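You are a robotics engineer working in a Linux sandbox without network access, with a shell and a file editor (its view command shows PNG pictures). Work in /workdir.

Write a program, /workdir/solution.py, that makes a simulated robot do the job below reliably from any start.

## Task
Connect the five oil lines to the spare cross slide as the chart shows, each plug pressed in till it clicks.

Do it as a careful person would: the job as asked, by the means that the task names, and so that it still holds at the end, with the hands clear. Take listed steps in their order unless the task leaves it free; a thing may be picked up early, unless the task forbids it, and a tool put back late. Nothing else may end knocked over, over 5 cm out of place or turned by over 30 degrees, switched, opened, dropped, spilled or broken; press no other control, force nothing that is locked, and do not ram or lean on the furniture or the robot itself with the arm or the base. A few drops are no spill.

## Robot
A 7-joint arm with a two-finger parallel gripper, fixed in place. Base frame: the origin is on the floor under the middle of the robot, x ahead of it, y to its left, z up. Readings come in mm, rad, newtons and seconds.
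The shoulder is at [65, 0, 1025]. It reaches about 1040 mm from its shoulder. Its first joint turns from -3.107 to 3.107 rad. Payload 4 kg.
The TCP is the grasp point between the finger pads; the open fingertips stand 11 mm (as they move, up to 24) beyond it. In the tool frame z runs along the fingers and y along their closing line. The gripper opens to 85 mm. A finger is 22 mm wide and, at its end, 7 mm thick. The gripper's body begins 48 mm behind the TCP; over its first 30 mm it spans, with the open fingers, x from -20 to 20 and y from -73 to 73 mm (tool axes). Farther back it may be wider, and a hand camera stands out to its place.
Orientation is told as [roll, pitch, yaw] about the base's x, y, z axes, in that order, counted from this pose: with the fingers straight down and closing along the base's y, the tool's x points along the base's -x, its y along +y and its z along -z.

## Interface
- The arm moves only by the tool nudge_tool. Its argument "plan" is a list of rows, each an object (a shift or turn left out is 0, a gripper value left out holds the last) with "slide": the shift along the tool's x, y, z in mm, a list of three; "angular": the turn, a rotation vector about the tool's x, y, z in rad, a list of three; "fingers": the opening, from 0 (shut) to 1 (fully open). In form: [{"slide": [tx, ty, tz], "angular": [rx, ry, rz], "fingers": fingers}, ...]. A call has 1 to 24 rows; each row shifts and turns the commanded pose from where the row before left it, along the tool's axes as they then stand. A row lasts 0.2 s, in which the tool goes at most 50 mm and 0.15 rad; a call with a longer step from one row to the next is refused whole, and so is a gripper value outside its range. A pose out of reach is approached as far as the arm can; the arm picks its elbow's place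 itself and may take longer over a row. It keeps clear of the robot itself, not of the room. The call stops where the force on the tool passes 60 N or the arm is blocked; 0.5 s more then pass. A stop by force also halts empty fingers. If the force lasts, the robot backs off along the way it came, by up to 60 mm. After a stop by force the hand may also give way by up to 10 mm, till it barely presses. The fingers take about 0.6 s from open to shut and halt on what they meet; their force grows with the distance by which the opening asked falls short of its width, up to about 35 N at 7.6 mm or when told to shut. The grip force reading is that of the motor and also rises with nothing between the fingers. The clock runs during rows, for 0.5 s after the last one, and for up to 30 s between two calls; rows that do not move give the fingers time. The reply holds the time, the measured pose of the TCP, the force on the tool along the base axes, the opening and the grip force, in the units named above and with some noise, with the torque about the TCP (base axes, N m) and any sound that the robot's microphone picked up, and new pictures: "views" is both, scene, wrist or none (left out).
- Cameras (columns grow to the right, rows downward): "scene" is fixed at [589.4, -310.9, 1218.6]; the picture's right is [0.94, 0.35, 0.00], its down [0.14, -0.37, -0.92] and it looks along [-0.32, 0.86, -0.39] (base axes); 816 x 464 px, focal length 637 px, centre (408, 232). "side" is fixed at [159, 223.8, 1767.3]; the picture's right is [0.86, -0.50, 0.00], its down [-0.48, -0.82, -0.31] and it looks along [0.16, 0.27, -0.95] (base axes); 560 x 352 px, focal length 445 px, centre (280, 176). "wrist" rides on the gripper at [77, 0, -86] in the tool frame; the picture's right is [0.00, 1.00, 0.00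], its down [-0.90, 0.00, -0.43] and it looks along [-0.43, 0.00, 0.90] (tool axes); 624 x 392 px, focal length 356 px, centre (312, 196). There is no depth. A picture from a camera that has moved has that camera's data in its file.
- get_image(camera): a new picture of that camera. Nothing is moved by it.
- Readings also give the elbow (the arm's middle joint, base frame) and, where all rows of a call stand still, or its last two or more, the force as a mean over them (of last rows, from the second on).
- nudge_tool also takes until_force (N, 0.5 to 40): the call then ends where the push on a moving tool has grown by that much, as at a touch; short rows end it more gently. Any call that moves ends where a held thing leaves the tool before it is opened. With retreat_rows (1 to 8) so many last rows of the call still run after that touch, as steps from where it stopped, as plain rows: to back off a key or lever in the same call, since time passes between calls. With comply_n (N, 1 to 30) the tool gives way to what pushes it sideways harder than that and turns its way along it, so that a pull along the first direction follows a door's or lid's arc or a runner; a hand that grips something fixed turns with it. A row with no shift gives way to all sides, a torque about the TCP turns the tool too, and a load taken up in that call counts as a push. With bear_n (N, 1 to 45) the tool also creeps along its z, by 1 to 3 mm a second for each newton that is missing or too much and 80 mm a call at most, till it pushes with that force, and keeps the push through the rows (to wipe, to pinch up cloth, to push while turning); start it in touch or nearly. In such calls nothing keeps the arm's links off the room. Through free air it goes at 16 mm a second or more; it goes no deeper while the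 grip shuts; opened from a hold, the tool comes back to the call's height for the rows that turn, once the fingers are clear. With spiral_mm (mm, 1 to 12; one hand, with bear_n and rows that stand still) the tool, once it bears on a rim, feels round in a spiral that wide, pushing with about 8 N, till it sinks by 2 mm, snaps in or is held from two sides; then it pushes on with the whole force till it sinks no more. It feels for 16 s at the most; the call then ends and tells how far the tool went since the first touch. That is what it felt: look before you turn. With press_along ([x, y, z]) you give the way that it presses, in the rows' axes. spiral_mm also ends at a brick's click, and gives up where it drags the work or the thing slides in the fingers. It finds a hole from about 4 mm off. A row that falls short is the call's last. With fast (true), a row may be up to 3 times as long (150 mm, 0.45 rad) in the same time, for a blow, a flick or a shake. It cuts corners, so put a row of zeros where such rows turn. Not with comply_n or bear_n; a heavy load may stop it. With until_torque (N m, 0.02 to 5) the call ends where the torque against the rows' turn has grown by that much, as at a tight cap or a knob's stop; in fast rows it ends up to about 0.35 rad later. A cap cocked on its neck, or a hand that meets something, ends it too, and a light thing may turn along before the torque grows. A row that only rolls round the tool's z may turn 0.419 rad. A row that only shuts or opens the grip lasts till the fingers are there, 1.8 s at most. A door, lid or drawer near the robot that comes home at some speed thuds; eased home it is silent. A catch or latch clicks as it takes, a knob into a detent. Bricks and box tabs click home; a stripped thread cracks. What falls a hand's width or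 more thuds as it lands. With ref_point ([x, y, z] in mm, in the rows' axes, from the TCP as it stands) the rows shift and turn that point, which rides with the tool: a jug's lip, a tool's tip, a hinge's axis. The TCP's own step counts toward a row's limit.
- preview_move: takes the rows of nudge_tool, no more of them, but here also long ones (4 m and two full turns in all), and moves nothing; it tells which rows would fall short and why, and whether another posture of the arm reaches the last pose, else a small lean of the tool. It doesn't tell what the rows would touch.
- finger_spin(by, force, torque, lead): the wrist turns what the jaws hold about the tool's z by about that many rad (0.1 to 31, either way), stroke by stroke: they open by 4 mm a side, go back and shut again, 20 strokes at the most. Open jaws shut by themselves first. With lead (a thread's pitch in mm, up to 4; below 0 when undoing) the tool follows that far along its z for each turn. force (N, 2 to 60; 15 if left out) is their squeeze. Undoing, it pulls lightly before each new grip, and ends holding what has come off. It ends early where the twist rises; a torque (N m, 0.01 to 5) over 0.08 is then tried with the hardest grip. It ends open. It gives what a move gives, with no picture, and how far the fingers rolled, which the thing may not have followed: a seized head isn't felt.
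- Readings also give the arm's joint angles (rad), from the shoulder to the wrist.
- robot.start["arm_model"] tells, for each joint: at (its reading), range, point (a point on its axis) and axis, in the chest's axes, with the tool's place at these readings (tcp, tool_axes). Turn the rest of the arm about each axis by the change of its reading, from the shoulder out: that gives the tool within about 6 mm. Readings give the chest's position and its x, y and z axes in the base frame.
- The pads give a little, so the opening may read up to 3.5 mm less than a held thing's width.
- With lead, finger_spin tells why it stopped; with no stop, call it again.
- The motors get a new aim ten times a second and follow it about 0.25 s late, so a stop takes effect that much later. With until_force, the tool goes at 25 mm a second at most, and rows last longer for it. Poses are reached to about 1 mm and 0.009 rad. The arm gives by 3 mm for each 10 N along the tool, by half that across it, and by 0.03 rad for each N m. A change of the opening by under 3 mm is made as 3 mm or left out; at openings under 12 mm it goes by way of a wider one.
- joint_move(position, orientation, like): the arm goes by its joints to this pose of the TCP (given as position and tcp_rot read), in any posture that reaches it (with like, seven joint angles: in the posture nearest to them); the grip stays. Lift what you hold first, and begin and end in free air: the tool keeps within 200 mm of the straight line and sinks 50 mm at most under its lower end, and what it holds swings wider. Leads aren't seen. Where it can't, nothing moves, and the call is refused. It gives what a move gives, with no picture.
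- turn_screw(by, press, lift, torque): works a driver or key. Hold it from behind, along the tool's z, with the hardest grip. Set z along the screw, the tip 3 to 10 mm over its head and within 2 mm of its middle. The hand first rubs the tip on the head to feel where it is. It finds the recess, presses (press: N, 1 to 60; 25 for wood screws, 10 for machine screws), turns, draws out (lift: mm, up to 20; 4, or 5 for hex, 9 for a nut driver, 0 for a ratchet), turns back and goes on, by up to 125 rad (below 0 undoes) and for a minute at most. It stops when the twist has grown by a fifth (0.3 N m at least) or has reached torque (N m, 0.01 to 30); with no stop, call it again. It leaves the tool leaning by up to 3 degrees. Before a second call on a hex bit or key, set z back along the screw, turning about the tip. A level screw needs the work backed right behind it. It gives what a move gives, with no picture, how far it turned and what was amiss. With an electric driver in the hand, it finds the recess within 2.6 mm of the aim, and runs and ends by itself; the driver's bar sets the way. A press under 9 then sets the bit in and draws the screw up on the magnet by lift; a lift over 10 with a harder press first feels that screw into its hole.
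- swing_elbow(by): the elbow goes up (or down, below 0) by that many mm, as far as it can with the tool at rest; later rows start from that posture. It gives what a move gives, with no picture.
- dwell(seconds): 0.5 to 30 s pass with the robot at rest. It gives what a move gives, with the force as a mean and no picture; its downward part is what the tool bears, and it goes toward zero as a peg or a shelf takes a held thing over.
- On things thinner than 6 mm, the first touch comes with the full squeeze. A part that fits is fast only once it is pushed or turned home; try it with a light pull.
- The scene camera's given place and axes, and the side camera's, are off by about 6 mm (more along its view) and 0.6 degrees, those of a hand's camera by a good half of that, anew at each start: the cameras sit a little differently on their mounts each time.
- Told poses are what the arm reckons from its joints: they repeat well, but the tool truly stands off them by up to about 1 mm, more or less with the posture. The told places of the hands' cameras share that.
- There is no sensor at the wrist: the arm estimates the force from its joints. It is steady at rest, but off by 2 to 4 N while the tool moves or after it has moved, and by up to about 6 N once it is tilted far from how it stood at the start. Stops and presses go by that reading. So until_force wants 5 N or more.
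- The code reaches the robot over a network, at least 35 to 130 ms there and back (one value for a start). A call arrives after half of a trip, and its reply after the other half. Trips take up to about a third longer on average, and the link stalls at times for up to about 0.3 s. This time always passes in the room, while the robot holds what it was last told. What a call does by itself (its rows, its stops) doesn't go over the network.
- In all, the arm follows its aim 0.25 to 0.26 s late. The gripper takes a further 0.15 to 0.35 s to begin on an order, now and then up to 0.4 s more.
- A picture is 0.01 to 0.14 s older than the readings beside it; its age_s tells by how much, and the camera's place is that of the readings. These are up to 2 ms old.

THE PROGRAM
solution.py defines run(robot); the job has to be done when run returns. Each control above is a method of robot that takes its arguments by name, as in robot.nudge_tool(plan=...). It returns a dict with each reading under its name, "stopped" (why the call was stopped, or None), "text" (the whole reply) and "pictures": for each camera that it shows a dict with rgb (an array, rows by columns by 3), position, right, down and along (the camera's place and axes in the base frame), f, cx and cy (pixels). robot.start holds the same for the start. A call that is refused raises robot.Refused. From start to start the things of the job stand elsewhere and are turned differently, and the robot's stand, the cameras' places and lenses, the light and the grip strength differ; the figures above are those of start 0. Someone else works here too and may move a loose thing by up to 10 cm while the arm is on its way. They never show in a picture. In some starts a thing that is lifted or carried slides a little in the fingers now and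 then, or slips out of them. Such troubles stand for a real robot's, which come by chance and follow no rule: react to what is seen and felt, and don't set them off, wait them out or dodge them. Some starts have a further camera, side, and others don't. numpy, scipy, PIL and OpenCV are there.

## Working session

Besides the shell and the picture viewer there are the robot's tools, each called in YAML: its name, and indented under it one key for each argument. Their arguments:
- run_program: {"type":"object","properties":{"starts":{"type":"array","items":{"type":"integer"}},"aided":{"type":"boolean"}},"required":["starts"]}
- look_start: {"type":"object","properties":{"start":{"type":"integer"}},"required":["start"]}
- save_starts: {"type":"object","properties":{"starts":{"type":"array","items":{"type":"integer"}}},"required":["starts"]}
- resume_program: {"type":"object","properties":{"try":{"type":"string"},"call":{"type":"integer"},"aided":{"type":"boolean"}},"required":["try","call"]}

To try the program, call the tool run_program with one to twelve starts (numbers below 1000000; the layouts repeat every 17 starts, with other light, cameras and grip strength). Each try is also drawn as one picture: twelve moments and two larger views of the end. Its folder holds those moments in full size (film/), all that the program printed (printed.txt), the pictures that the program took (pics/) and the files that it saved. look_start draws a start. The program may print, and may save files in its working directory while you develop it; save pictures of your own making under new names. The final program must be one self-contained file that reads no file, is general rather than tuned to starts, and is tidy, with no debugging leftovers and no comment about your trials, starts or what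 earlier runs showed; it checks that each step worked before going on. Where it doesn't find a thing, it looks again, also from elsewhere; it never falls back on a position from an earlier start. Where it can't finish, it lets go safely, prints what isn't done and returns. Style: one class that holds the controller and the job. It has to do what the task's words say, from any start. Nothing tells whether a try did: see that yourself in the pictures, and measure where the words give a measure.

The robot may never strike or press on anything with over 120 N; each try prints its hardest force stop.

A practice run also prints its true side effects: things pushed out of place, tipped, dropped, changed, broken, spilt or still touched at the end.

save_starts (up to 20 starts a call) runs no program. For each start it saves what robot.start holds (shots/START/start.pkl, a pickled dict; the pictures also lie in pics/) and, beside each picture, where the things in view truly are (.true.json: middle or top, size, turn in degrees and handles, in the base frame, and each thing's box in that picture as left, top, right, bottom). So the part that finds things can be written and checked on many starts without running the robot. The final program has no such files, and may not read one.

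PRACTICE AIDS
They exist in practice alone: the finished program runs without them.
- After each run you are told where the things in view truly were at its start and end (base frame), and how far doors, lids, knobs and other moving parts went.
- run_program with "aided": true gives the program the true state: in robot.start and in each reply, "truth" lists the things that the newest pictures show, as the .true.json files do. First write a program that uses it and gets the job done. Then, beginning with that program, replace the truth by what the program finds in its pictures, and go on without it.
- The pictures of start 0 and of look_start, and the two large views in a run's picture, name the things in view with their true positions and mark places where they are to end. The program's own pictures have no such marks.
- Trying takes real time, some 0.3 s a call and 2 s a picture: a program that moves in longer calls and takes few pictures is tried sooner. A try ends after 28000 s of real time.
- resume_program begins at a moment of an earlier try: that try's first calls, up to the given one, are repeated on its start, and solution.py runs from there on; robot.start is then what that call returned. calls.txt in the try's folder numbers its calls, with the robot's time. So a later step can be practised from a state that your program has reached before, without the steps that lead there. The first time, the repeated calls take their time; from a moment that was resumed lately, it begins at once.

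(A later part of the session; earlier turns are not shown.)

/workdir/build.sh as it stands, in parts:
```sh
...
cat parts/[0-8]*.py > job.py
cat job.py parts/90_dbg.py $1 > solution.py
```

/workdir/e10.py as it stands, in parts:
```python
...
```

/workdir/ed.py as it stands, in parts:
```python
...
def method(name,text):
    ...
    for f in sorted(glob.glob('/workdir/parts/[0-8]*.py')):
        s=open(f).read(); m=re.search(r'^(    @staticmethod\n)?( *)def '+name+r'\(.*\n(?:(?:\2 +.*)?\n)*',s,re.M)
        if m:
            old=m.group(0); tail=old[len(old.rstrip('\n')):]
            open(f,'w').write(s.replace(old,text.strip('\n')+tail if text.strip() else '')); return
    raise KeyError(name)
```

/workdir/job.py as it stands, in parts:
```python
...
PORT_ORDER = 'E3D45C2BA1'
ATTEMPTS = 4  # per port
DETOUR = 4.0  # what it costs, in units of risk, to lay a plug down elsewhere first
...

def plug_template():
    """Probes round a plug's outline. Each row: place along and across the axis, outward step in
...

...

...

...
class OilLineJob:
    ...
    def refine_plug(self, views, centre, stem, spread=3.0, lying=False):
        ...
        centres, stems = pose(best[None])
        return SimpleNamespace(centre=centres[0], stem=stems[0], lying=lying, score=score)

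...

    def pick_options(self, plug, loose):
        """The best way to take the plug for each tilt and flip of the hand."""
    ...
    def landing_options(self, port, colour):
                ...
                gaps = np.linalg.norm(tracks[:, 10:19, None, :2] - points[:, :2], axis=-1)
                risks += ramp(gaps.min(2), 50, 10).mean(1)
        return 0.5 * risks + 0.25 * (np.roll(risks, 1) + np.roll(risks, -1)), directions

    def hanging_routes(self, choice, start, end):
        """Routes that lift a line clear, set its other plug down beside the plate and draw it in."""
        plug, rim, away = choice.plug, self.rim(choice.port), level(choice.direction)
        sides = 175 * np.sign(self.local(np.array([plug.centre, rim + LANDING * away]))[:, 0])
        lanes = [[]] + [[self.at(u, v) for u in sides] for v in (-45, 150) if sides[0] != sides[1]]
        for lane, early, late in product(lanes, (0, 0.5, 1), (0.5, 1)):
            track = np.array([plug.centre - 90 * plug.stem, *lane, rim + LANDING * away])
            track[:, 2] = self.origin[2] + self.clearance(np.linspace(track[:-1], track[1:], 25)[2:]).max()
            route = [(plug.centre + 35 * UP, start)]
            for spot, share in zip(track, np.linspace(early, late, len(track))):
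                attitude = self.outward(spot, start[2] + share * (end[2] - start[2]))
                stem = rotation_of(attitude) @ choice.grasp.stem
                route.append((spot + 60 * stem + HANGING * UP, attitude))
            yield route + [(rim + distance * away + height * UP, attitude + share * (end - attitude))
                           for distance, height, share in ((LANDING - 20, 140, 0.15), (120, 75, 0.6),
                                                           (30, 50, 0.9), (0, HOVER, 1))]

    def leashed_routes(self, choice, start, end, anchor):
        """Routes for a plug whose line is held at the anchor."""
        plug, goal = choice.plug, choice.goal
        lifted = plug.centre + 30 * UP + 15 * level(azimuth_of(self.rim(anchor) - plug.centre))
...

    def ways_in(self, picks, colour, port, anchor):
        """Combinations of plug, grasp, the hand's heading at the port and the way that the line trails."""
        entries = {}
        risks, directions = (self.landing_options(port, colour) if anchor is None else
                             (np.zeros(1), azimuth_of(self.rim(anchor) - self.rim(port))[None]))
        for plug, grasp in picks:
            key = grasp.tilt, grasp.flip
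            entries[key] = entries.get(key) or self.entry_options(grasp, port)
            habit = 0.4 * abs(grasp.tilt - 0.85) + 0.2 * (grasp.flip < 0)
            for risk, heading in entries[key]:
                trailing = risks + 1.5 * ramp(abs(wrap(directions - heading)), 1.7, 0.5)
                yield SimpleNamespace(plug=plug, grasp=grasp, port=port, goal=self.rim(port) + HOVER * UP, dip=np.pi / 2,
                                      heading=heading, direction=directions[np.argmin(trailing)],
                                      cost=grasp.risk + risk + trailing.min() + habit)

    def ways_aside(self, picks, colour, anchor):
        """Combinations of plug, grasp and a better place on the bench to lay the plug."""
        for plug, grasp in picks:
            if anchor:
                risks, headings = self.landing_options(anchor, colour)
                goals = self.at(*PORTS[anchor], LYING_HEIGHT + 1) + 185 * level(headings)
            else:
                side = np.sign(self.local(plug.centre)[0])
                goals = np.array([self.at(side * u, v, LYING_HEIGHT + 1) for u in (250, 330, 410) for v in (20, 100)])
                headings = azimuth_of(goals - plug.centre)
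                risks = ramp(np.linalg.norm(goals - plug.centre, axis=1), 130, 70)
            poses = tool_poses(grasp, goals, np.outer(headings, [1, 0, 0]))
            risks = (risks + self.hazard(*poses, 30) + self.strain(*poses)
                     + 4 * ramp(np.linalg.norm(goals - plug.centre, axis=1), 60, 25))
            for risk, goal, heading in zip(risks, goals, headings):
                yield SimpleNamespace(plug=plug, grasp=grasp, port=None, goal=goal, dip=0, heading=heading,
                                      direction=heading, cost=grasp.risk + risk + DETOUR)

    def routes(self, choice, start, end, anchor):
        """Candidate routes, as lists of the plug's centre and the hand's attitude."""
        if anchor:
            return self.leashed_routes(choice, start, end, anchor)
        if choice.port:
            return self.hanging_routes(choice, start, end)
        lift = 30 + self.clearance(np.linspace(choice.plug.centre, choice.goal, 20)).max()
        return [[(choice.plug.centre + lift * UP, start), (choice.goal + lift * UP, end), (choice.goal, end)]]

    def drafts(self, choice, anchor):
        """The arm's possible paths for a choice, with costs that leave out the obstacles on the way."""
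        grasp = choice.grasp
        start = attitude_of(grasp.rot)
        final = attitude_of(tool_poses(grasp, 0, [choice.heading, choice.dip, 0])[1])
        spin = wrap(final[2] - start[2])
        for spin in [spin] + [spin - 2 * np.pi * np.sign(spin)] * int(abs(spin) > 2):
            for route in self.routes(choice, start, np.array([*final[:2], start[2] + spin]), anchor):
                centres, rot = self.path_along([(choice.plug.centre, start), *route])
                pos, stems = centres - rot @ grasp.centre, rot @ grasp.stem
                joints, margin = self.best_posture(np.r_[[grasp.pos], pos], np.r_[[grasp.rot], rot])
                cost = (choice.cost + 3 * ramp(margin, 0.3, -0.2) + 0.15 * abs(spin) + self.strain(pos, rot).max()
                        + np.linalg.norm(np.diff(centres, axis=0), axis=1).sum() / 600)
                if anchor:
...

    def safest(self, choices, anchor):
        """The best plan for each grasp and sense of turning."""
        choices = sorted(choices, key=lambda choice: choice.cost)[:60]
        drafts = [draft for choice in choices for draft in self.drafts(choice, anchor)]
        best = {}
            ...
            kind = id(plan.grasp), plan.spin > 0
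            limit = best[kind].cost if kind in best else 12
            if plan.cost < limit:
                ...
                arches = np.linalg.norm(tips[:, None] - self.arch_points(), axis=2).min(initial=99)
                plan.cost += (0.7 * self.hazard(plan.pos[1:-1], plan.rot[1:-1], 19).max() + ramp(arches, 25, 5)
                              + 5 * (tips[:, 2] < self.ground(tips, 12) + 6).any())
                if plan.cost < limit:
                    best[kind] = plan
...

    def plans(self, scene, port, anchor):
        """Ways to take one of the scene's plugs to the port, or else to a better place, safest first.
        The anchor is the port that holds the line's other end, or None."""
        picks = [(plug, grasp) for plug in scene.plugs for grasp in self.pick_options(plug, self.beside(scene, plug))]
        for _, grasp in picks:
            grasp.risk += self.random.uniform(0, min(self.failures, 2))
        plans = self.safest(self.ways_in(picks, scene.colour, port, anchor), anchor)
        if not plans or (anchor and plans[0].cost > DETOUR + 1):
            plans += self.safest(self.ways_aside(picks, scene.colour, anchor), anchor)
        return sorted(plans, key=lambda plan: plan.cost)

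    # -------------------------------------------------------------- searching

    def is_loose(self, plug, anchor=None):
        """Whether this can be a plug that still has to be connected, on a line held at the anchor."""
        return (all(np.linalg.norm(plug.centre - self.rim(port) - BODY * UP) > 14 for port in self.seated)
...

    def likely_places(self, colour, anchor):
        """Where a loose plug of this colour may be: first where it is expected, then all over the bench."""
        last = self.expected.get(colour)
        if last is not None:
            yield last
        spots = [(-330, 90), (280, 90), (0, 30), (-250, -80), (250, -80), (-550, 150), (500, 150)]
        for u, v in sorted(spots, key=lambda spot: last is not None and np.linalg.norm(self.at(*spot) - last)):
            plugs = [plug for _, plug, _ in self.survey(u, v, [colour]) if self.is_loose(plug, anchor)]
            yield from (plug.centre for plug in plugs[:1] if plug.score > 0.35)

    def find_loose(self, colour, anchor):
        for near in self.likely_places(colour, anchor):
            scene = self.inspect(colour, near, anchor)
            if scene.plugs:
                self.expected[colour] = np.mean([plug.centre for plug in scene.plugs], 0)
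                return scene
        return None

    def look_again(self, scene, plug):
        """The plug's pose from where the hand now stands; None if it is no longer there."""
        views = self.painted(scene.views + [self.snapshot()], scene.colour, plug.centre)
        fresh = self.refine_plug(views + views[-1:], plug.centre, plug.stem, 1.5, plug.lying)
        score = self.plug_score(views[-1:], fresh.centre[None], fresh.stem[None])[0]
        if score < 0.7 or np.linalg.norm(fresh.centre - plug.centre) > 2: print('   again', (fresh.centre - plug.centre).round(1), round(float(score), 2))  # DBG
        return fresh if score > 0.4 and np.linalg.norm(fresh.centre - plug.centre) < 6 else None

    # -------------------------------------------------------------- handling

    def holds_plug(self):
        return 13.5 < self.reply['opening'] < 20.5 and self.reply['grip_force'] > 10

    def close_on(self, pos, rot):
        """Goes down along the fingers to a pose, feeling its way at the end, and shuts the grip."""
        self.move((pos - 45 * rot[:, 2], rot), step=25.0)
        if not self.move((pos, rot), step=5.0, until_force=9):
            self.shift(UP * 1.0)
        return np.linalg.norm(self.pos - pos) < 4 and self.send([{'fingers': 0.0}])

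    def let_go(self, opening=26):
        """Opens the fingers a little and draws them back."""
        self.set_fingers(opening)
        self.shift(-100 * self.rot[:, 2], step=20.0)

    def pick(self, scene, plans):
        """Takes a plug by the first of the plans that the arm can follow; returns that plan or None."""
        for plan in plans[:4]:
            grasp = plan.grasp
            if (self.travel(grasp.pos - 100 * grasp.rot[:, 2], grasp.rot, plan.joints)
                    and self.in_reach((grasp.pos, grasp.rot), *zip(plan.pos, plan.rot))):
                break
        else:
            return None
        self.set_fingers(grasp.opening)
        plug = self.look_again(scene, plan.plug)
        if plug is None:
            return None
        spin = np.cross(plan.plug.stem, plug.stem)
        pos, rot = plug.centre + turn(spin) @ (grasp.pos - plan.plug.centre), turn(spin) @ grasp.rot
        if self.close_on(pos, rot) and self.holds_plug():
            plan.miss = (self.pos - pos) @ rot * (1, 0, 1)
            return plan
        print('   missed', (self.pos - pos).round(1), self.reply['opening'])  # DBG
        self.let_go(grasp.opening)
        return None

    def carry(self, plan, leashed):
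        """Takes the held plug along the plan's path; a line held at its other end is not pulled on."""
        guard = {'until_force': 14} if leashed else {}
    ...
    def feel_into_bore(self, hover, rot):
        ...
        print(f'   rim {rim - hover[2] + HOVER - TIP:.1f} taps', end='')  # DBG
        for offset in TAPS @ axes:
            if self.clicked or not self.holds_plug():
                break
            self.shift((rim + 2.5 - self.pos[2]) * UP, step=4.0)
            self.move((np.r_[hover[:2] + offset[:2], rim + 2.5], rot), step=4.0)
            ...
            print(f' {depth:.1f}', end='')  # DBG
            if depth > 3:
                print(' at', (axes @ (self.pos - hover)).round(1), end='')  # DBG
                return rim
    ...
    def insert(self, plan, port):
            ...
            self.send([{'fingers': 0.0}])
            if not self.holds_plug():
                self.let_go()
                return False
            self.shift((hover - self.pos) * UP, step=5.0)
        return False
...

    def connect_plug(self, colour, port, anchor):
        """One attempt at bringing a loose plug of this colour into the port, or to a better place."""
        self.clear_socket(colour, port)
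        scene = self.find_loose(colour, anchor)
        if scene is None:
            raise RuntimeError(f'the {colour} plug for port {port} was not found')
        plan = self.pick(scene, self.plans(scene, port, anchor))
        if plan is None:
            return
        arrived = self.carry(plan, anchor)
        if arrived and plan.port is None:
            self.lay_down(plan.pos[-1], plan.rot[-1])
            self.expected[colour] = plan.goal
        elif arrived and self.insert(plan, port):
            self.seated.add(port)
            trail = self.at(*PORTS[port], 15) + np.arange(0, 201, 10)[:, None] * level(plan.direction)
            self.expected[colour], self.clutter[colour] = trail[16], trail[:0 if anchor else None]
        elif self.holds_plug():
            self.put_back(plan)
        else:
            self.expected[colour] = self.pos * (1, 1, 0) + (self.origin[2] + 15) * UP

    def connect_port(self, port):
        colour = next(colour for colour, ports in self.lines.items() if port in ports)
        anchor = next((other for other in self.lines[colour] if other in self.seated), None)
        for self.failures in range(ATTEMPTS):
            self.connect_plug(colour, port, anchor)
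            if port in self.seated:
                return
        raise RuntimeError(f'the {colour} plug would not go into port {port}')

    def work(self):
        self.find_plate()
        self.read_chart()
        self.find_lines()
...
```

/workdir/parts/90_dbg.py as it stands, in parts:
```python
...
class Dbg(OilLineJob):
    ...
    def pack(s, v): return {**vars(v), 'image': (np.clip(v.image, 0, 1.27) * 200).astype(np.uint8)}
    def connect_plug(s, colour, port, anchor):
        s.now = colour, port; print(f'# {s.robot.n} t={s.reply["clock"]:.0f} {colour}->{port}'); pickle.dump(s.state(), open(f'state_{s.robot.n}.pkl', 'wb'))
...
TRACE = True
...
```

```bash
cd /workdir && cat > p4.py <<'EOF'
from ed import *
sub('''def plug_template():''','''def follow(points, place, way, length):
    """Traces a line through a cloud of its points. Yields how far it got, the place and the direction."""
    missed = 0
    for distance in range(8, length, 8):
        ahead = place + 8 * way
        offsets = points - ahead
        near = offsets[(np.linalg.norm(offsets, axis=1) < 7 + 2 * missed) & (abs(offsets @ way) < 4)]
        missed = 0 if len(near) > 3 else missed + 1
        if missed > 3:
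            return
        if not missed:
            ahead = ahead + near.mean(0)
            way = unit(way + 2 * unit(ahead - place))
            yield distance, ahead, way
        place = ahead


def plug_template():''')
sub("lying=lying, score=score)","lying=lying, score=score, pinch=False)")
method('beside','''
    @staticmethod
    def beside(scene, part):
        """The scene's loose points but those of this part, a plug or a piece of line, and next to it."""
        kept = []
        for colour, points in scene.loose.items():
            along = np.clip((points - part.centre) @ part.stem, -BOOT - 20, TIP)
            gap = np.linalg.norm(points - part.centre - along[:, None] * part.stem, axis=1)
            own = np.where((abs(along) < BODY + 6) & (not part.pinch), 17, 10)
            kept.append(points[gap > (own if colour == scene.colour else 0 if part.pinch else 7)])
        return np.concatenate(kept)
''')
method('pick_options','''
    def pick_options(self, scene, part):
        """The best way to take a plug, or to pinch a piece of line, for each tilt and flip of the hand."""
        loose = self.beside(scene, part)
        heading, dip = azimuth_of(part.stem), -np.arcsin(part.stem[2])
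        rolls = [0] if part.lying else [0, -0.5, 0.5] + [-1, 1, -1.6, 1.6, -2.3, 2.3, 3.1] * int(abs(dip) > 0.8)
        if part.pinch:
            tilts, skews, radius = (45, 65, 85), (0, -0.6, 0.6), 2.5
            depths, openings = [(2.0 if part.lying else 5.0, 0)], ((20, 0), (13, 0))
        else:
            tilts, skews, radius = (35, 45, 55, 65, 75, 85), (0,), 9.25
            depths, openings = ((6.3, 0), (4.0, 1.8)), ((33, 0), (25, 0), (29, -3.2), (29, 3.2))
        options = []
        for tilt, flip in product(np.radians(tilts), (1, -1)):
            ways = []
            for roll, skew, (depth, weak), (opening, aside) in product(rolls, skews, depths, openings):
                grasp = make_grasp(tilt, flip, depth)
                pos, rot = tool_poses(grasp, part.centre, [heading + skew, dip, roll])
                approach = pos + aside * rot[:, 1] - np.array([[0], [40], [100]]) * rot[:, 2]
                rots = np.array([rot] * 3)
                risk = ((self.hazard(approach, rots, opening, loose) + self.strain(approach, rots)).max() + weak
                        + 1.5 * np.exp((abs(aside) + radius - opening / 2) / 2) + 0.3 * abs(roll) + abs(skew))
                ways.append(SimpleNamespace(**vars(grasp), pos=approach[0], rot=rot, opening=opening, risk=risk))
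                if risk < 0.45 + part.pinch:
                    break
            options.append(min(ways, key=lambda way: way.risk))
        return [(part, option) for option in options if option.risk < 10]

    def piece_at(self, place, way, slack=0):
        """A piece of line to pinch. The slack is the length from there to the middle of its loose plug."""
        floor = self.ground(place)
        lying = place[2] < floor + 7
        if lying:
            place, way = np.r_[place[:2], floor + 3], level(azimuth_of(way))
        return SimpleNamespace(centre=place, stem=way, lying=lying, pinch=True, slack=slack)

    def pieces_near_plugs(self, scene, anchor):
        """Pieces of the scene's line by which a loose plug can be moved, even one that is hidden."""
        points = scene.loose[scene.colour]
        pieces = [self.piece_at(place, -way, BOOT + distance) for plug in scene.plugs
                  for distance, place, way in follow(points, plug.centre - BOOT * plug.stem, -plug.stem, 125)]
        if anchor and not scene.plugs:
            pieces = [self.piece_at(place, way, LINE_LENGTH + BOOT - distance) for distance, place, way
                      in follow(points, self.rim(anchor) + (BODY + BOOT) * UP, UP, 270) if distance > 130]
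        return pieces[1::2]
''')
sub("pinch=False)","pinch=False, slack=0)")
method('hanging_routes','''
    def hanging_routes(self, choice, start, end):
        """Routes that lift a line clear, set its other plug down beside the plate and draw it in."""
        plug, rim, away = choice.part, self.rim(choice.port), level(choice.direction)
        sides = 175 * np.sign(self.local(np.array([plug.centre, rim + LANDING * away]))[:, 0])
        lanes = [[]] + [[self.at(u, v) for u in sides] for v in (-45, 150) if sides[0] != sides[1]]
        for lane, early, late in product(lanes, (0, 0.5, 1), (0.5, 1)):
            track = np.array([plug.centre - 90 * plug.stem, *lane, rim + LANDING * away])
            track[:, 2] = self.origin[2] + self.clearance(np.linspace(track[:-1], track[1:], 25)[2:]).max()
            route = [(plug.centre + 35 * UP, start)]
            for spot, share in zip(track, np.linspace(early, late, len(track))):
                attitude = self.outward(spot, start[2] + share * (end[2] - start[2]))
                overhang = 60 * rotation_of(attitude) @ choice.grasp.stem
                route.append((spot + overhang + HANGING * UP, attitude))
            overhang -= (overhang @ away) * away + overhang * UP
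            yield route + [(rim + distance * away + height * UP + (1 - share ** 2) * overhang,
                            attitude + share * (end - attitude))
                           for distance, height, share in ((LANDING - 20, 140, 0.15), (120, 75, 0.6),
                                                           (30, 50, 0.9), (0, HOVER, 1))]
''')
method('leashed_routes','''
    def leashed_routes(self, choice, start, end):
        """Routes to a port for a plug whose line is held at its other end."""
        plug, anchor, goal = choice.part, self.rim(choice.anchor), self.rim(choice.port) + HOVER * UP
        lifted = plug.centre + 30 * UP + 15 * level(azimuth_of(anchor - plug.centre))
        for height, out, share, bias in product((70, 120, 175), (0, 70), (0.15, 0.5, 0.85), (0, 0.6)):
            entry = goal + out * level(choice.heading)
            top = (self.origin[2] + RIM + height) * UP
            middle = (lifted + anchor) / 2 * (1, 1, 0) + top
            attitude = start + share * (end - start)
            attitude += bias * (self.outward(middle, attitude[2]) - attitude)
            yield [(lifted, start), (middle, attitude),
                   (entry * (1, 1, 0) + top, end + (height > 150) * 0.5 * (attitude - end)),
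                   (entry + 10 * UP, end), (goal, end)]

    def aside_routes(self, choice, start, end):
        """Routes that lift a plug, or let it dangle from a pinched piece of line, and lay it down elsewhere."""
        part, spot = choice.part, choice.spot
        lifted = part.centre + 25 * UP
        back = 0.5 * part.slack * level(choice.direction)
        goal = spot - back + 0.5 * part.slack * UP
        goal[2] = max(goal[2], self.ground(goal, 25) + 3 * LYING_HEIGHT * part.pinch)
        for inward, share, bias in product((0.2, 0.45, 0.7), (0.2, 0.5, 0.8), (0, 0.6)):
            middle = (lifted + spot) / 2
            if choice.anchor:
                middle += inward * (self.rim(choice.anchor) - middle)
            middle[2] = self.origin[2] + part.slack + 30 + self.clearance(
                np.linspace([part.centre + part.slack * part.stem, middle], [middle, spot], 12)).max(initial=0) * 0.7
            attitude = start + share * (end - start)
            attitude += bias * (self.outward(middle, attitude[2]) - attitude)
            yield [(lifted, start), (middle, attitude), (spot + (part.slack + 25) * UP, end), (goal, end)]

    @staticmethod
    def sideways_routes(choice, start, end):
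        """The route that draws a pinched piece of line a little to one side."""
        return [[(choice.part.centre + 6 * UP, start), (choice.spot + 10 * UP, end), (choice.spot, end)]]
''')
method('ways_in','''
    def ways_in(self, picks, colour, port, anchor):
        """Combinations of plug, grasp, the hand's heading at the port and the way that the line trails."""
        entries = {}
        risks, directions = (self.landing_options(port, colour) if anchor is None else
                             (np.zeros(1), azimuth_of(self.rim(anchor) - self.rim(port))[None]))
        for plug, grasp in picks:
            key = grasp.tilt, grasp.flip
            entries[key] = entries.get(key) or self.entry_options(grasp, port)
            habit = 0.4 * abs(grasp.tilt - 0.85) + 0.2 * (grasp.flip < 0)
            for risk, heading in entries[key]:
                trailing = risks + 1.5 * ramp(abs(wrap(directions - heading)), 1.7, 0.5)
                yield SimpleNamespace(
                    part=plug, grasp=grasp, port=port, anchor=anchor, heading=heading,
                    final=tool_poses(grasp, 0, [heading, np.pi / 2, 0])[1], direction=directions[np.argmin(trailing)],
                    routes=self.leashed_routes if anchor else self.hanging_routes,
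                    cost=grasp.risk + risk + trailing.min() + habit)
''')
method('ways_aside','''
    def ways_aside(self, picks, colour, anchor):
        """Combinations of plug or piece of line, grasp and a better place on the bench for the plug."""
        if anchor:
            landing = self.landing_options(anchor, colour)
        for part, grasp in picks:
            if anchor:
                risks, directions = landing
                spots = self.at(*PORTS[anchor], LYING_HEIGHT + 1) + min(190, 305 - 1.2 * part.slack) * level(directions)
            else:
                side = np.sign(self.local(part.centre)[0])
                spots = np.array([self.at(side * u, v, LYING_HEIGHT + 1) for u in (250, 330, 410) for v in (20, 100)])
                directions = azimuth_of(spots - part.centre)
                risks = ramp(np.linalg.norm(spots - part.centre, axis=1), 130, 70)
            moved = np.linalg.norm(spots - part.centre - part.slack * part.stem, axis=1)
            risks = risks + 4 * ramp(moved, 60, 25) + 3 * (self.ground(spots, 10) > self.origin[2])
            for i, skew in product(np.argsort(risks)[:4], (0, -0.7, 0.7)):
                pos, rot = tool_poses(grasp, spots[[i]] + 0.5 * part.slack * UP, [[directions[i] + skew, 0, 0]])
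                yield SimpleNamespace(
                    part=part, grasp=grasp, port=None, anchor=anchor, spot=spots[i], final=rot[0],
                    direction=directions[i], routes=self.aside_routes,
                    cost=(grasp.risk + risks[i] + self.hazard(pos, rot, 30)[0] + self.strain(pos, rot)[0] + abs(skew)
                          + DETOUR + part.pinch + part.slack / 100))

    def ways_off_socket(self, scene, port, crossing, way):
        """Combinations of piece of line, grasp and a shift that takes the line off a socket."""
        points = scene.loose[scene.colour]
        empty = np.array([self.rim(other) for other in PORTS if other not in self.seated])
        normal = level(azimuth_of(way) + np.pi / 2)
        traced = [(0, crossing, way)] + [step for sense in (-1, 1)
                                         for step in list(follow(points, crossing, sense * way, 60))[1::2]]
        for distance, place, direction in traced:
            for (part, grasp), side in product(self.pick_options(scene, self.piece_at(place, direction)), (-1, 1)):
                shift = side * (30 + 0.3 * distance + 8 * self.failures) * normal
                spot = part.centre + shift
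                spot[2] = max(spot[2] - 8, self.ground(spot, 16) + 8)
                stretch = sum(np.linalg.norm(spot - self.rim(end)) - np.linalg.norm(place - self.rim(end))
                              for end in self.lines[scene.colour] if end in self.seated)
                pos = (spot - grasp.rot @ grasp.centre)[None]
                yield SimpleNamespace(
                    part=part, grasp=grasp, port=None, anchor=None, spot=spot, final=grasp.rot,
                    routes=self.sideways_routes,
                    cost=(grasp.risk + self.hazard(pos, grasp.rot[None], 13)[0] + distance / 40 + ramp(stretch, 10, 60)
                          + 2 * ramp(np.linalg.norm(crossing + shift - empty, axis=1).min(), 25, 12)
                          - 0.1 * side * (crossing - self.rim(port)) @ normal + self.random.uniform(0, self.failures)))
''')
method('routes','')
method('drafts','''
    def drafts(self, choice):
        """The arm's possible paths for a choice, with costs that leave out the obstacles on the way."""
        grasp = choice.grasp
        start, final = attitude_of(grasp.rot), attitude_of(choice.final)
        spin = wrap(final[2] - start[2])
        for spin in [spin] + [spin - 2 * np.pi * np.sign(spin)] * int(abs(spin) > 2):
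            for route in choice.routes(choice, start, np.array([*final[:2], start[2] + spin])):
                centres, rot = self.path_along([(choice.part.centre, start), *route])
                pos, stems = centres - rot @ grasp.centre, rot @ grasp.stem
                joints, margin = self.best_posture(np.r_[[grasp.pos], pos], np.r_[[grasp.rot], rot])
                cost = (choice.cost + 3 * ramp(margin, 0.3, -0.2) + 0.15 * abs(spin) + self.strain(pos, rot).max()
                        + np.linalg.norm(np.diff(centres, axis=0), axis=1).sum() / 600)
                if choice.anchor:
                    stiff = 25 if choice.part.pinch else 55
                    span = np.linalg.norm(centres - stiff * stems - self.rim(choice.anchor) - 70 * UP, axis=1)
                    free = LINE_LENGTH - 55 - stiff - choice.part.slack + 2 * BOOT * choice.part.pinch
                    cost += 10 * ramp(span[1:].max() - max(span[0], free), 0, 50)
                if margin > -0.3:
                    yield SimpleNamespace(**{**vars(choice), 'cost': cost}, spin=spin, pos=pos, rot=rot,
                                          tips=centres + TIP * stems, joints=joints)
''')
sub("def safest(self, choices, anchor):","def safest(self, choices):")
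sub("self.drafts(choice, anchor)]","self.drafts(choice)]")
sub('''                plan.cost += (0.7 * self.hazard(plan.pos[1:-1], plan.rot[1:-1], 19).max() + ramp(arches, 25, 5)
                              + 5 * (tips[:, 2] < self.ground(tips, 12) + 6).any())
''','''                plan.cost += 0.7 * self.hazard(plan.pos[1:-1], plan.rot[1:-1], 19).max()
                if not plan.part.pinch:
                    plan.cost += ramp(arches, 25, 5) + 5 * (tips[:, 2] < self.ground(tips, 12) + 6).any()
''')
sub("limit = best[kind].cost if kind in best else 12","limit = best[kind].cost if kind in best else 12 + DETOUR * (plan.port is None)")
method('plans','''
    def plans(self, scene, port, anchor):
        """Ways to take one of the scene's plugs to the port, or else to a better place, safest first.
        The anchor is the port that holds the line's other end, or None."""
        picks = [pick for plug in scene.plugs for pick in self.pick_options(scene, plug)]
        for _, grasp in picks:
            grasp.risk += self.random.uniform(0, min(self.failures, 2))
        plans = self.safest(self.ways_in(picks, scene.colour, port, anchor))
        if not plans or (anchor and plans[0].cost > DETOUR + 2):
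            plans += self.safest(self.ways_aside(picks, scene.colour, anchor))
        if min((plan.cost for plan in plans), default=np.inf) > DETOUR + (4 if anchor else 7):
            pinches = [pick for piece in self.pieces_near_plugs(scene, anchor) for pick in self.pick_options(scene, piece)]
            plans += self.safest(self.ways_aside(pinches, scene.colour, anchor))
        return sorted(plans, key=lambda plan: plan.cost)
''')
sub("risks += ramp(gaps.min(2), 50, 10).mean(1)","risks += 1.5 * ramp(gaps.min(2), 50, 10).mean(1)")
# acting
method('likely_places','''
    def likely_places(self, colour, anchor):
        """Where a loose plug of this colour may be: first where it is expected, then all over the bench."""
        last = self.expected.get(colour)
        if last is not None:
            yield last
        spots = [(-330, 90), (280, 90), (-75, 55), (75, 55), (0, 160), (-250, -80), (250, -80), (-550, 150), (500, 150)]
        for u, v in sorted(spots, key=lambda spot: last is not None and np.linalg.norm(self.at(*spot) - last)):
            if abs(u) < 100:
                yield self.at(u, v, 30)
            elif anchor is None or abs(u - PORTS[anchor][0]) < LINE_LENGTH + 100:
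                plugs = [plug for _, plug, _ in self.survey(u, v, [colour]) if self.is_loose(plug, anchor)]
                yield from (plug.centre for plug in plugs[:1] if plug.score > 0.35)
''')
method('find_loose','''
    def find_loose(self, colour, anchor):
        """A scene that shows a loose plug of this colour, or else at least its line at the anchor."""
        for near in self.likely_places(colour, anchor):
            scene = self.inspect(colour, near, anchor)
            if scene.plugs:
                self.expected[colour] = np.mean([plug.centre for plug in scene.plugs], 0)
                return scene
        if anchor is None:
            raise RuntimeError(f'the {colour} line was not found')
        return self.inspect(colour, self.rim(anchor), anchor)

    def line_on_socket(self, port, own):
        """Looks whether another line lies where a plug would clamp it on the socket. Returns a scene,
        the place and the line's direction there, or None. White cannot be told from the pale blocks."""
        colours = [colour for colour, ports in self.lines.items()
                   if colour not in (own, 'white') and self.seated & set(ports)]
        if not colours:
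            return None
        loose = self.loose_points(self.look_round(self.rim(port)), self.rim(port))
        for colour in colours:
            offsets = loose[colour] - self.rim(port)
            near = offsets[(np.hypot(*offsets.T[:2]) < 16) & (abs(offsets[:, 2] - 6) < 14)]
            if len(near) > 25:
                way = np.linalg.svd(near - near.mean(0), full_matrices=False)[2][0]
                crossing = near.mean(0) - way * (near.mean(0)[:2] @ way[:2]) / max(way[:2] @ way[:2], 0.3)
                print('   line near socket', colour, len(near), (crossing @ self.plate_axes).round(1))  # DBG
                if np.hypot(*crossing[:2]) < 7.5 + 2.5 * ramp(crossing[2], 0, 4):
                    return SimpleNamespace(colour=colour, loose=loose), self.rim(port) + crossing, way
        return None
''')
method('pick','''
    def pick(self, scene, plans):
        """Takes hold by the first of the plans that the arm can follow; returns that plan or None."""
        for plan in plans[:4]:
            grasp = plan.grasp
            if (self.travel(grasp.pos - 100 * grasp.rot[:, 2], grasp.rot, plan.joints)
                    and self.in_reach((grasp.pos, grasp.rot), *zip(plan.pos, plan.rot))):
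                break
        else:
            return None
        self.set_fingers(grasp.opening)
        if plan.part.pinch:
            return plan if self.close_on(grasp.pos - 1.5 * plan.part.lying * UP, grasp.rot) else self.let_go()
        plug = self.look_again(scene, plan.part)
        if plug is None:
            return None
        spin = np.cross(plan.part.stem, plug.stem)
        pos, rot = plug.centre + turn(spin) @ (grasp.pos - plan.part.centre), turn(spin) @ grasp.rot
        if self.close_on(pos, rot) and self.holds_plug():
            plan.miss = (self.pos - pos) @ rot * (1, 0, 1)
            return plan
        print('   missed', (self.pos - pos).round(1), self.reply['opening'])  # DBG
        return self.let_go(grasp.opening)
''')
method('carry','''
    def carry(self, plan):
        """Takes what is held along the plan's path; a line held at its other end is not pulled on."""
        poses = list(zip(plan.pos, plan.rot))[:None if plan.port else -1]
        if plan.anchor or plan.part.pinch:
            return self.move(*poses, step=12.0, angle=0.1, until_force=9 if plan.part.pinch else 13)
        return self.move(*poses, step=22.0, angle=0.1)

    def move_aside(self, plan):
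        """Carries what is held to the plan's end and lets go of it there, or else where it came from."""
        if self.carry(plan):
            self.lay_down(plan.pos[-1], plan.rot[-1])
        elif self.holds_plug():
            self.put_back(plan)
        else:
            self.let_go()
''')
method('clear_socket','''
    def clear_socket(self, port, colour):
        """Draws other lines off the socket, looking again each time."""
        for self.failures in range(3):
            found = self.line_on_socket(port, colour)
            if found is None:
                return
            plan = self.pick(found[0], self.safest(self.ways_off_socket(found[0], port, *found[1:])))
            if plan:
                self.move_aside(plan)
''')
method('connect_plug','''
    def connect_plug(self, colour, port, anchor):
        """One attempt at bringing a loose plug of this colour into the port, or to a better place."""
        scene = self.find_loose(colour, anchor)
        plan = self.pick(scene, self.plans(scene, port, anchor))
        if plan is None:
            return
        if plan.port is None:
            self.move_aside(plan)
            self.expected[colour] = plan.spot
        elif self.carry(plan) and self.holds_plug() and self.insert(plan, port):
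            self.seated.add(port)
            trail = self.at(*PORTS[port], 15) + np.arange(0, 201, 10)[:, None] * level(plan.direction)
            self.expected[colour], self.clutter[colour] = trail[17], trail[:0 if anchor else None]
        elif self.holds_plug():
            self.put_back(plan)
        else:
            self.expected[colour] = (self.pos + self.rot @ plan.grasp.centre) * (1, 1, 0) + (self.origin[2] + 15) * UP
            self.let_go()
''')
method('connect_port','''
    def connect_port(self, port):
        colour = next(colour for colour, ports in self.lines.items() if port in ports)
        anchor = next((other for other in self.lines[colour] if other in self.seated), None)
        for attempt in range(ATTEMPTS):
            self.clear_socket(port, colour)
            self.failures = attempt
            self.connect_plug(colour, port, anchor)
            if port in self.seated:
                return
        raise RuntimeError(f'the {colour} plug would not go into port {port}')
''')
sub("ATTEMPTS = 4 ","ATTEMPTS = 8 ")
sub('''            if not self.holds_plug():
                self.let_go()
                return False
''','''            if not self.holds_plug():
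                return False
''')
sub('''        for offset in TAPS @ axes:
            if self.clicked or not self.holds_plug():
                break
''','''        for offset in TAPS @ axes:
            if self.clicked or not self.holds_plug() or rim < hover[2] + TIP - HOVER - 2.5:
                break
''')
sub('''            if depth > 3:
''','''            if depth < -2 or np.hypot(*(self.pos - hover - offset)[:2]) > 4:
                break
            if depth > 3:
''')
s=open('parts/90_dbg.py').read()
i=s.index('    def clear_socket'); j=s.index('def debug')
s=s[:i]+'''    def line_on_socket(s, port, own):
        keep = []; lr = s.look_round; s.look_round = lambda t: keep.append(lr(t)) or keep[0]; n = s.robot.n; st = pickle.dumps(s.state())
        r = super().line_on_socket(port, own); del s.look_round
        if keep: open(f'state_{n}.pkl', 'wb').write(st); pickle.dump(dict(state=s.state(), views=[s.pack(v) for v in keep[0]], colour=own, port=port, truth=s.robot.pic.get('truth')), open(f'sock_{s.robot.n}.pkl', 'wb'))
        if r: print(f'# {n} CLEAR {port} of {r[0].colour}')
        return r
    def feel_into_bore(s, hover, rot):
        s.snapshot(); T = [t for t in s.robot.pic.get('truth') or [] if t['name'] == s.now[0] + ' plug' and np.linalg.norm(t['centre'] - s.rim(s.now[1]) - 40 * UP) < 25]
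        if T: print(f'   tilt {T[0].get("tilt")}', end='')
        r = super().feel_into_bore(hover, rot)
        if r is None: print(' NOT IN')
        return r
'''+s[j:]
s=s.replace('''{"" if q.port else "ASIDE "}tilt''','''{"" if q.port else "ASIDE "}{f"PINCH {q.part.slack} {s.local(q.part.centre).round()}>{s.local(q.spot).round()} " if q.part.pinch else ""}tilt''').replace('''head {d(q.heading)} trail {d(q.direction)}''','''head {d(getattr(q, "heading", -np.pi / 4))} trail {d(getattr(q, "direction", -np.pi / 4))}''')
open('parts/90_dbg.py','w').write(s)
EOF
python3 p4.py && ./build.sh e10.py && cat > t22.py <<'EOF'
from dv import *
def show(J,pl,n=3):
    for q in pl[:n]: print(f'   cost {q.cost:.1f} risk {q.grasp.risk:.1f} {q.port} tilt {np.degrees(q.grasp.tilt):.0f}/{q.grasp.flip} head {dd(getattr(q,"heading",-np.pi/4))} trail {dd(getattr(q,"direction",-np.pi/4))} spin {np.degrees(q.spin):.0f} top {q.pos[:, 2].max() - J.origin[2]:.0f}',*([q.part.slack,q.part.lying,J.local(q.part.centre).round(),J.local(q.spot).round()] if not q.port else []))
if __name__=='__main__':
  for a in sys.argv[1:]:
    run,st,call,port=a.split(':'); J,sc,d=scene(int(run),int(call),int(st)); t=time.time(); pl=J.plans(sc,port,d['anchor']); print(a,round(time.time()-t,1),'s',[(p.slack,*J.local(p.centre).round().astype(int).tolist()) for p in J.pieces_near_plugs(sc,d['anchor'])]); show(J,pl)
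EOF
python3 t22.py 28:52:879:1 28:61:922:1 27:37:453:1 28:66:711:1 28:61:394:4 28:61:628:C
```

```text
28:52:879:1 0.7 s [(38.0, -70, 170, 11)]
28:61:922:1 5.6 s [(38.0, -78, 248, 3), (54.0, -65, 239, 3), (70.0, -51, 231, 3), (86.0, -36, 224, 8), (102.0, -22, 217, 8), (118.0, -7, 211, 7), (134.0, 7, 203, 8)]
   cost 8.3 risk 1.6 None tilt 65/1 head 0 trail 150 spin 38 top 113 54.0 True [-65. 239.   3.] [-217.  225.    9.]
   cost 8.3 risk 1.6 None tilt 65/-1 head 0 trail 150 spin 38 top 113 54.0 True [-65. 239.   3.] [-217.  225.    9.]
   cost 8.4 risk 2.0 None tilt 65/1 head 0 trail 150 spin 32 top 97 38.0 True [-78. 248.   3.] [-217.  225.    9.]
27:37:453:1 4.8 s [(38.0, -199, 164, 19), (54.0, -185, 162, 27), (70.0, -170, 158, 32), (86.0, -156, 154, 37), (102.0, -142, 147, 40), (118.0, -128, 138, 41), (134.0, -114, 130, 41)]
   cost 8.1 risk 0.2 None tilt 65/1 head 0 trail -165 spin 13 top 150 54.0 False [-185.  162.   27.] [-236.   81.    9.]
   cost 8.2 risk 0.2 None tilt 65/1 head 0 trail -165 spin 17 top 170 70.0 False [-170.  158.   32.] [-236.   81.    9.]
   cost 8.3 risk 0.2 None tilt 85/1 head 0 trail -165 spin 22 top 167 70.0 False [-170.  158.   32.] [-236.   81.    9.]
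28:66:711:1 1.7 s [(38.0, -132, 187, 7), (54.0, -116, 187, 9), (70.0, -100, 187, 8), (86.0, -85, 187, 3), (102.0, -69, 186, 3), (118.0, -52, 187, 3), (134.0, -36, 188, 3)]
   cost 5.4 risk 1.1 1 tilt 75/-1 head -165 trail 81 spin 27 top 137
   cost 5.4 risk 1.3 1 tilt 65/1 head -165 trail 81 spin 27 top 139
   cost 5.5 risk 0.4 1 tilt 85/-1 head -165 trail 81 spin 27 top 138
28:61:394:4 2.3 s [(38.0, 180, 84, 9)]
   cost 11.9 risk 8.1 4 tilt 85/-1 head -45 trail 83 spin 67 top 245
   cost 13.3 risk 4.8 None tilt 85/-1 head 0 trail -15 spin 87 top 92 38.0 False [180.  84.   9.] [236.  81.   9.]
   cost 14.9 risk 4.8 None tilt 85/1 head 0 trail -15 spin 87 top 92 38.0 False [180.  84.   9.] [236.  81.   9.]
28:61:628:C 9.1 s [(38.0, 16, 82, 47)]
   cost 11.2 risk 8.9 C tilt 65/-1 head 180 trail -48 spin 31 top 131
   cost 11.2 risk 9.2 C tilt 55/1 head 180 trail -48 spin 31 top 134
   cost 11.4 risk 9.2 C tilt 55/-1 head 180 trail -48 spin 31 top 134
```

```bash
cd /workdir && python3 t22.py 28:52:893:1; cat > res.py <<'EOF'
"""res.py RUN START N [ports]: builds solution.py that resumes at log call N; prints the call number for resume_program"""
import sys,glob,os
run,st,n=map(int,sys.argv[1:4]); d=glob.glob(f'runs/{run:03d}_start{st}')[0]; k=0
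for l in open(d+'/calls.txt'):
    w=l.split()
    if not w or not w[0].isdigit(): continue
    k+= 'preview_move' not in l
    if k==n: print('try',d.split('/')[1],'call',w[0],l.strip()); break
ports=sys.argv[4] if len(sys.argv)>4 else None
open('er.py','w').write(f'''def run(robot):
    J=debug(robot); vars(J).update(pickle.load(open('/workdir/{d}/state_{n}.pkl','rb'))); J.note(robot.dwell(seconds=.5)); J.robot.n={n}+1
    try:
        for port in {ports!r} or PORT_ORDER:
            if port not in J.seated: J.connect_port(port)
        J.go_home()
    except Exception as e:
        import traceback; print("ERR",e,traceback.format_exc()[-700:] if not isinstance(e,RuntimeError) else "")
    print('SEATED',''.join(sorted(J.seated)),J.reply['clock'],J.robot.npic); print(' '*3000)
''')
os.system('./build.sh er.py')
EOF
python3 res.py 28 61 907; python3 res.py 27 37 444; python3 res.py 28 52 864
```

```text
28:52:893:1 3.7 s [(38.0, -73, 171, 10), (54.0, -57, 168, 9), (70.0, -42, 165, 13), (86.0, -27, 160, 13), (102.0, -13, 156, 13)]
try 028_start61 call 976 976 1301.4 s get_image
try 027_start37 call 490 490 871.4 s get_image
try 028_start52 call 936 936 1189.8 s get_image
```

```bash
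cd /workdir && cat > t35.py <<'EOF'
from dv import *
ims=[]
for a in sys.argv[1:]:
    run,st,call=map(int,a.split(':')); d=pickle.load(open(f'{rundir(run,st)}/scene_{call}.pkl','rb')); v=d['views'][1]
    im=np.array(Image.fromarray(u8(v['image']/200)).resize((468,294))); cv2.putText(im,a,(3,14),0,.5,(255,255,0)); ims.append(Image.fromarray(im))
grid(ims,3)
EOF
python3 t35.py 28:52:101 28:56:78 28:56:539 28:52:893 28:66:380 28:66:711 28:52:456 28:52:734 28:56:330
```

```text
(no output)
```

View /workdir/tmp/m1.png

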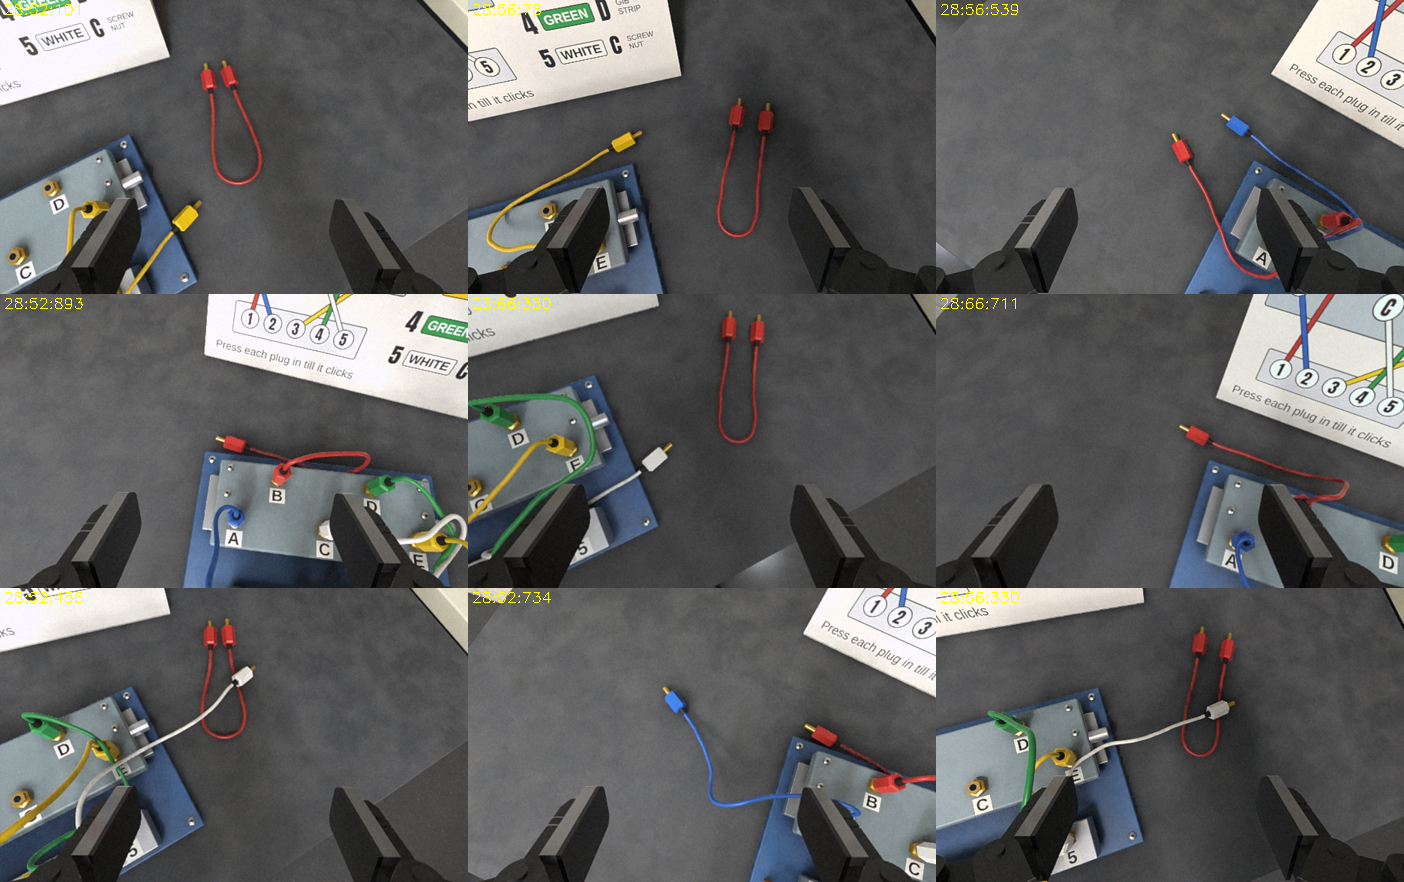

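```bash
cd /workdir && cat > t36.py <<'EOF'
from dv import *
import re,subprocess
rows=[]
for run in map(int,sys.argv[1:]):
  for d in sorted(glob.glob(f'runs/{run:03d}_*')):
    st=int(d.split('start')[1]); txt=open(d+'/printed.txt').read(); J,P=pics(run,st); first={}; seen=set()
    for b in re.split(r'(?m)^# ',txt)[1:]:
        m=re.match(r'\d+ t=\d+ (\w+)->(\w)',b)
        if not m: continue
        col,port=m.groups(); saw=re.findall(r'(\d+) saw (.*) true',b)
        if not saw: continue
        pl=[(np.array(x.split(),float),int(h)) for x,h in re.findall(r'\[([^\]]*)\] h(-?\d+)',saw[-1][1].replace('. ',' '))]
        pk=re.search(r'pick ok .*tilt (\d+)/(-?1) head (-?\d+) trail (-?\d+) spin (-?\d+)',b)
        if col in first and first[col][0]!=port and col not in seen and pl:
            seen.add(col); p0,side,pk0=first[col]; rel=pl[0][0][:2]-PORTS[p0]; H,T=int(pk0[3]),int(pk0[4]); bend=np.degrees(wrap(np.radians(H+90*side-T)))
            rows.append((abs(bend),f'{run}:{st} {col[0]}{p0} flip {pk0[2]:>2} D {np.degrees(wrap(np.radians(T-H))):4.0f} bend-trail {bend:4.0f} r {np.hypot(*rel):3.0f} lat {rel@level(np.radians(T+90.))[:2]:4.0f}'))
        if len(pl)==2 and pk and 'ASIDE' not in b and 'left z' in b:
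            n=[l.split()[0] for l in open(d+'/calls.txt') if l[0].isdigit() and 'preview' not in l]
            k=int(re.search(r'(\d+) pick ok',b)[1]); call=int(n[k-1]); f=[x for x in P if int(x[1].split('/')[-1].split('_')[0])<=call]; f=max(f,key=lambda x:int(x[1].split('/')[-1].split('_')[0])); v=load_view(J,*f[1:])
            i=np.argmin([abs(project(v,J.at(*p))[0]-312) for p,h in pl]); side=np.sign(np.cross(level(np.radians(float(pl[i][1]))),pl[1-i][0]-pl[i][0])[2]); first[col]=port,side,pk
for r in sorted(rows): print(r[1])
EOF
python3 t36.py 27 28
```

```text
27:37 yE flip  1 D   90 bend-trail    0 r 157 lat   88
27:38 w5 flip -1 D   90 bend-trail    0 r 229 lat   52
27:40 w5 flip  1 D   90 bend-trail    0 r 144 lat  132
27:42 yE flip  1 D   90 bend-trail    0 r 158 lat   82
28:61 rB flip  1 D  -90 bend-trail    0 r 148 lat  -87
28:61 w5 flip  1 D   90 bend-trail    0 r 134 lat  121
28:52 rB flip -1 D -105 bend-trail   15 r  74 lat  -16
28:52 w5 flip  1 D   75 bend-trail   15 r 238 lat   53
28:56 yE flip  1 D   75 bend-trail   15 r 127 lat   79
27:37 w5 flip  1 D   60 bend-trail   30 r 233 lat   41
27:44 yE flip  1 D  120 bend-trail  -30 r 173 lat   20
28:56 w5 flip  1 D   60 bend-trail   30 r 232 lat  -28
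28:66 w5 flip  1 D   60 bend-trail   30 r 106 lat   12
27:38 rB flip  1 D  -60 bend-trail  -30 r 113 lat  -74
27:38 yE flip  1 D -135 bend-trail   45 r 104 lat  -42
28:56 rB flip -1 D  135 bend-trail  -45 r 178 lat   48
28:66 bA flip -1 D -135 bend-trail   45 r 219 lat  -55
28:52 yE flip  1 D -150 bend-trail   60 r  82 lat  -45
28:61 gD flip -1 D  150 bend-trail  -60 r 140 lat  -80
27:34 gD flip  1 D  165 bend-trail  -75 r 235 lat    8
27:40 gD flip  1 D  165 bend-trail  -75 r 229 lat  -22
28:61 yE flip -1 D -180 bend-trail  -90 r 222 lat  -14
27:40 yE flip -1 D -165 bend-trail -105 r 201 lat  -23
28:52 gD flip  1 D -165 bend-trail -105 r 252 lat    0
28:56 gD flip  1 D -165 bend-trail -105 r 242 lat  -36
28:66 gD flip  1 D -165 bend-trail -105 r 235 lat  -58
27:38 gD flip  1 D -150 bend-trail -120 r 172 lat  -48
27:42 gD flip  1 D -150 bend-trail -120 r 192 lat  -48
28:66 yE flip -1 D -150 bend-trail -120 r 241 lat  -65
27:38 bA flip -1 D -120 bend-trail -150 r 233 lat  -14
27:37 rB flip -1 D  -60 bend-trail  150 r 188 lat  -84
27:34 yE flip  1 D   75 bend-trail -165 r 130 lat   12
27:40 bA flip  1 D -105 bend-trail -165 r 118 lat  -25
27:40 rB flip  1 D -105 bend-trail -165 r  89 lat  -18
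27:42 w5 flip  1 D   75 bend-trail -165 r 213 lat   63
27:34 bA flip  1 D -105 bend-trail -165 r 116 lat  -23
28:56 bA flip  1 D  -75 bend-trail  165 r 147 lat  -90
27:34 w5 flip  1 D   90 bend-trail -180 r 204 lat   53
27:37 bA flip -1 D  -90 bend-trail -180 r 224 lat  -79
28:52 bA flip  1 D  -90 bend-trail -180 r 223 lat  -18
28:61 bA flip -1 D  -90 bend-trail -180 r 170 lat  -10
28:66 rB flip -1 D  -90 bend-trail -180 r 132 lat  -30
```

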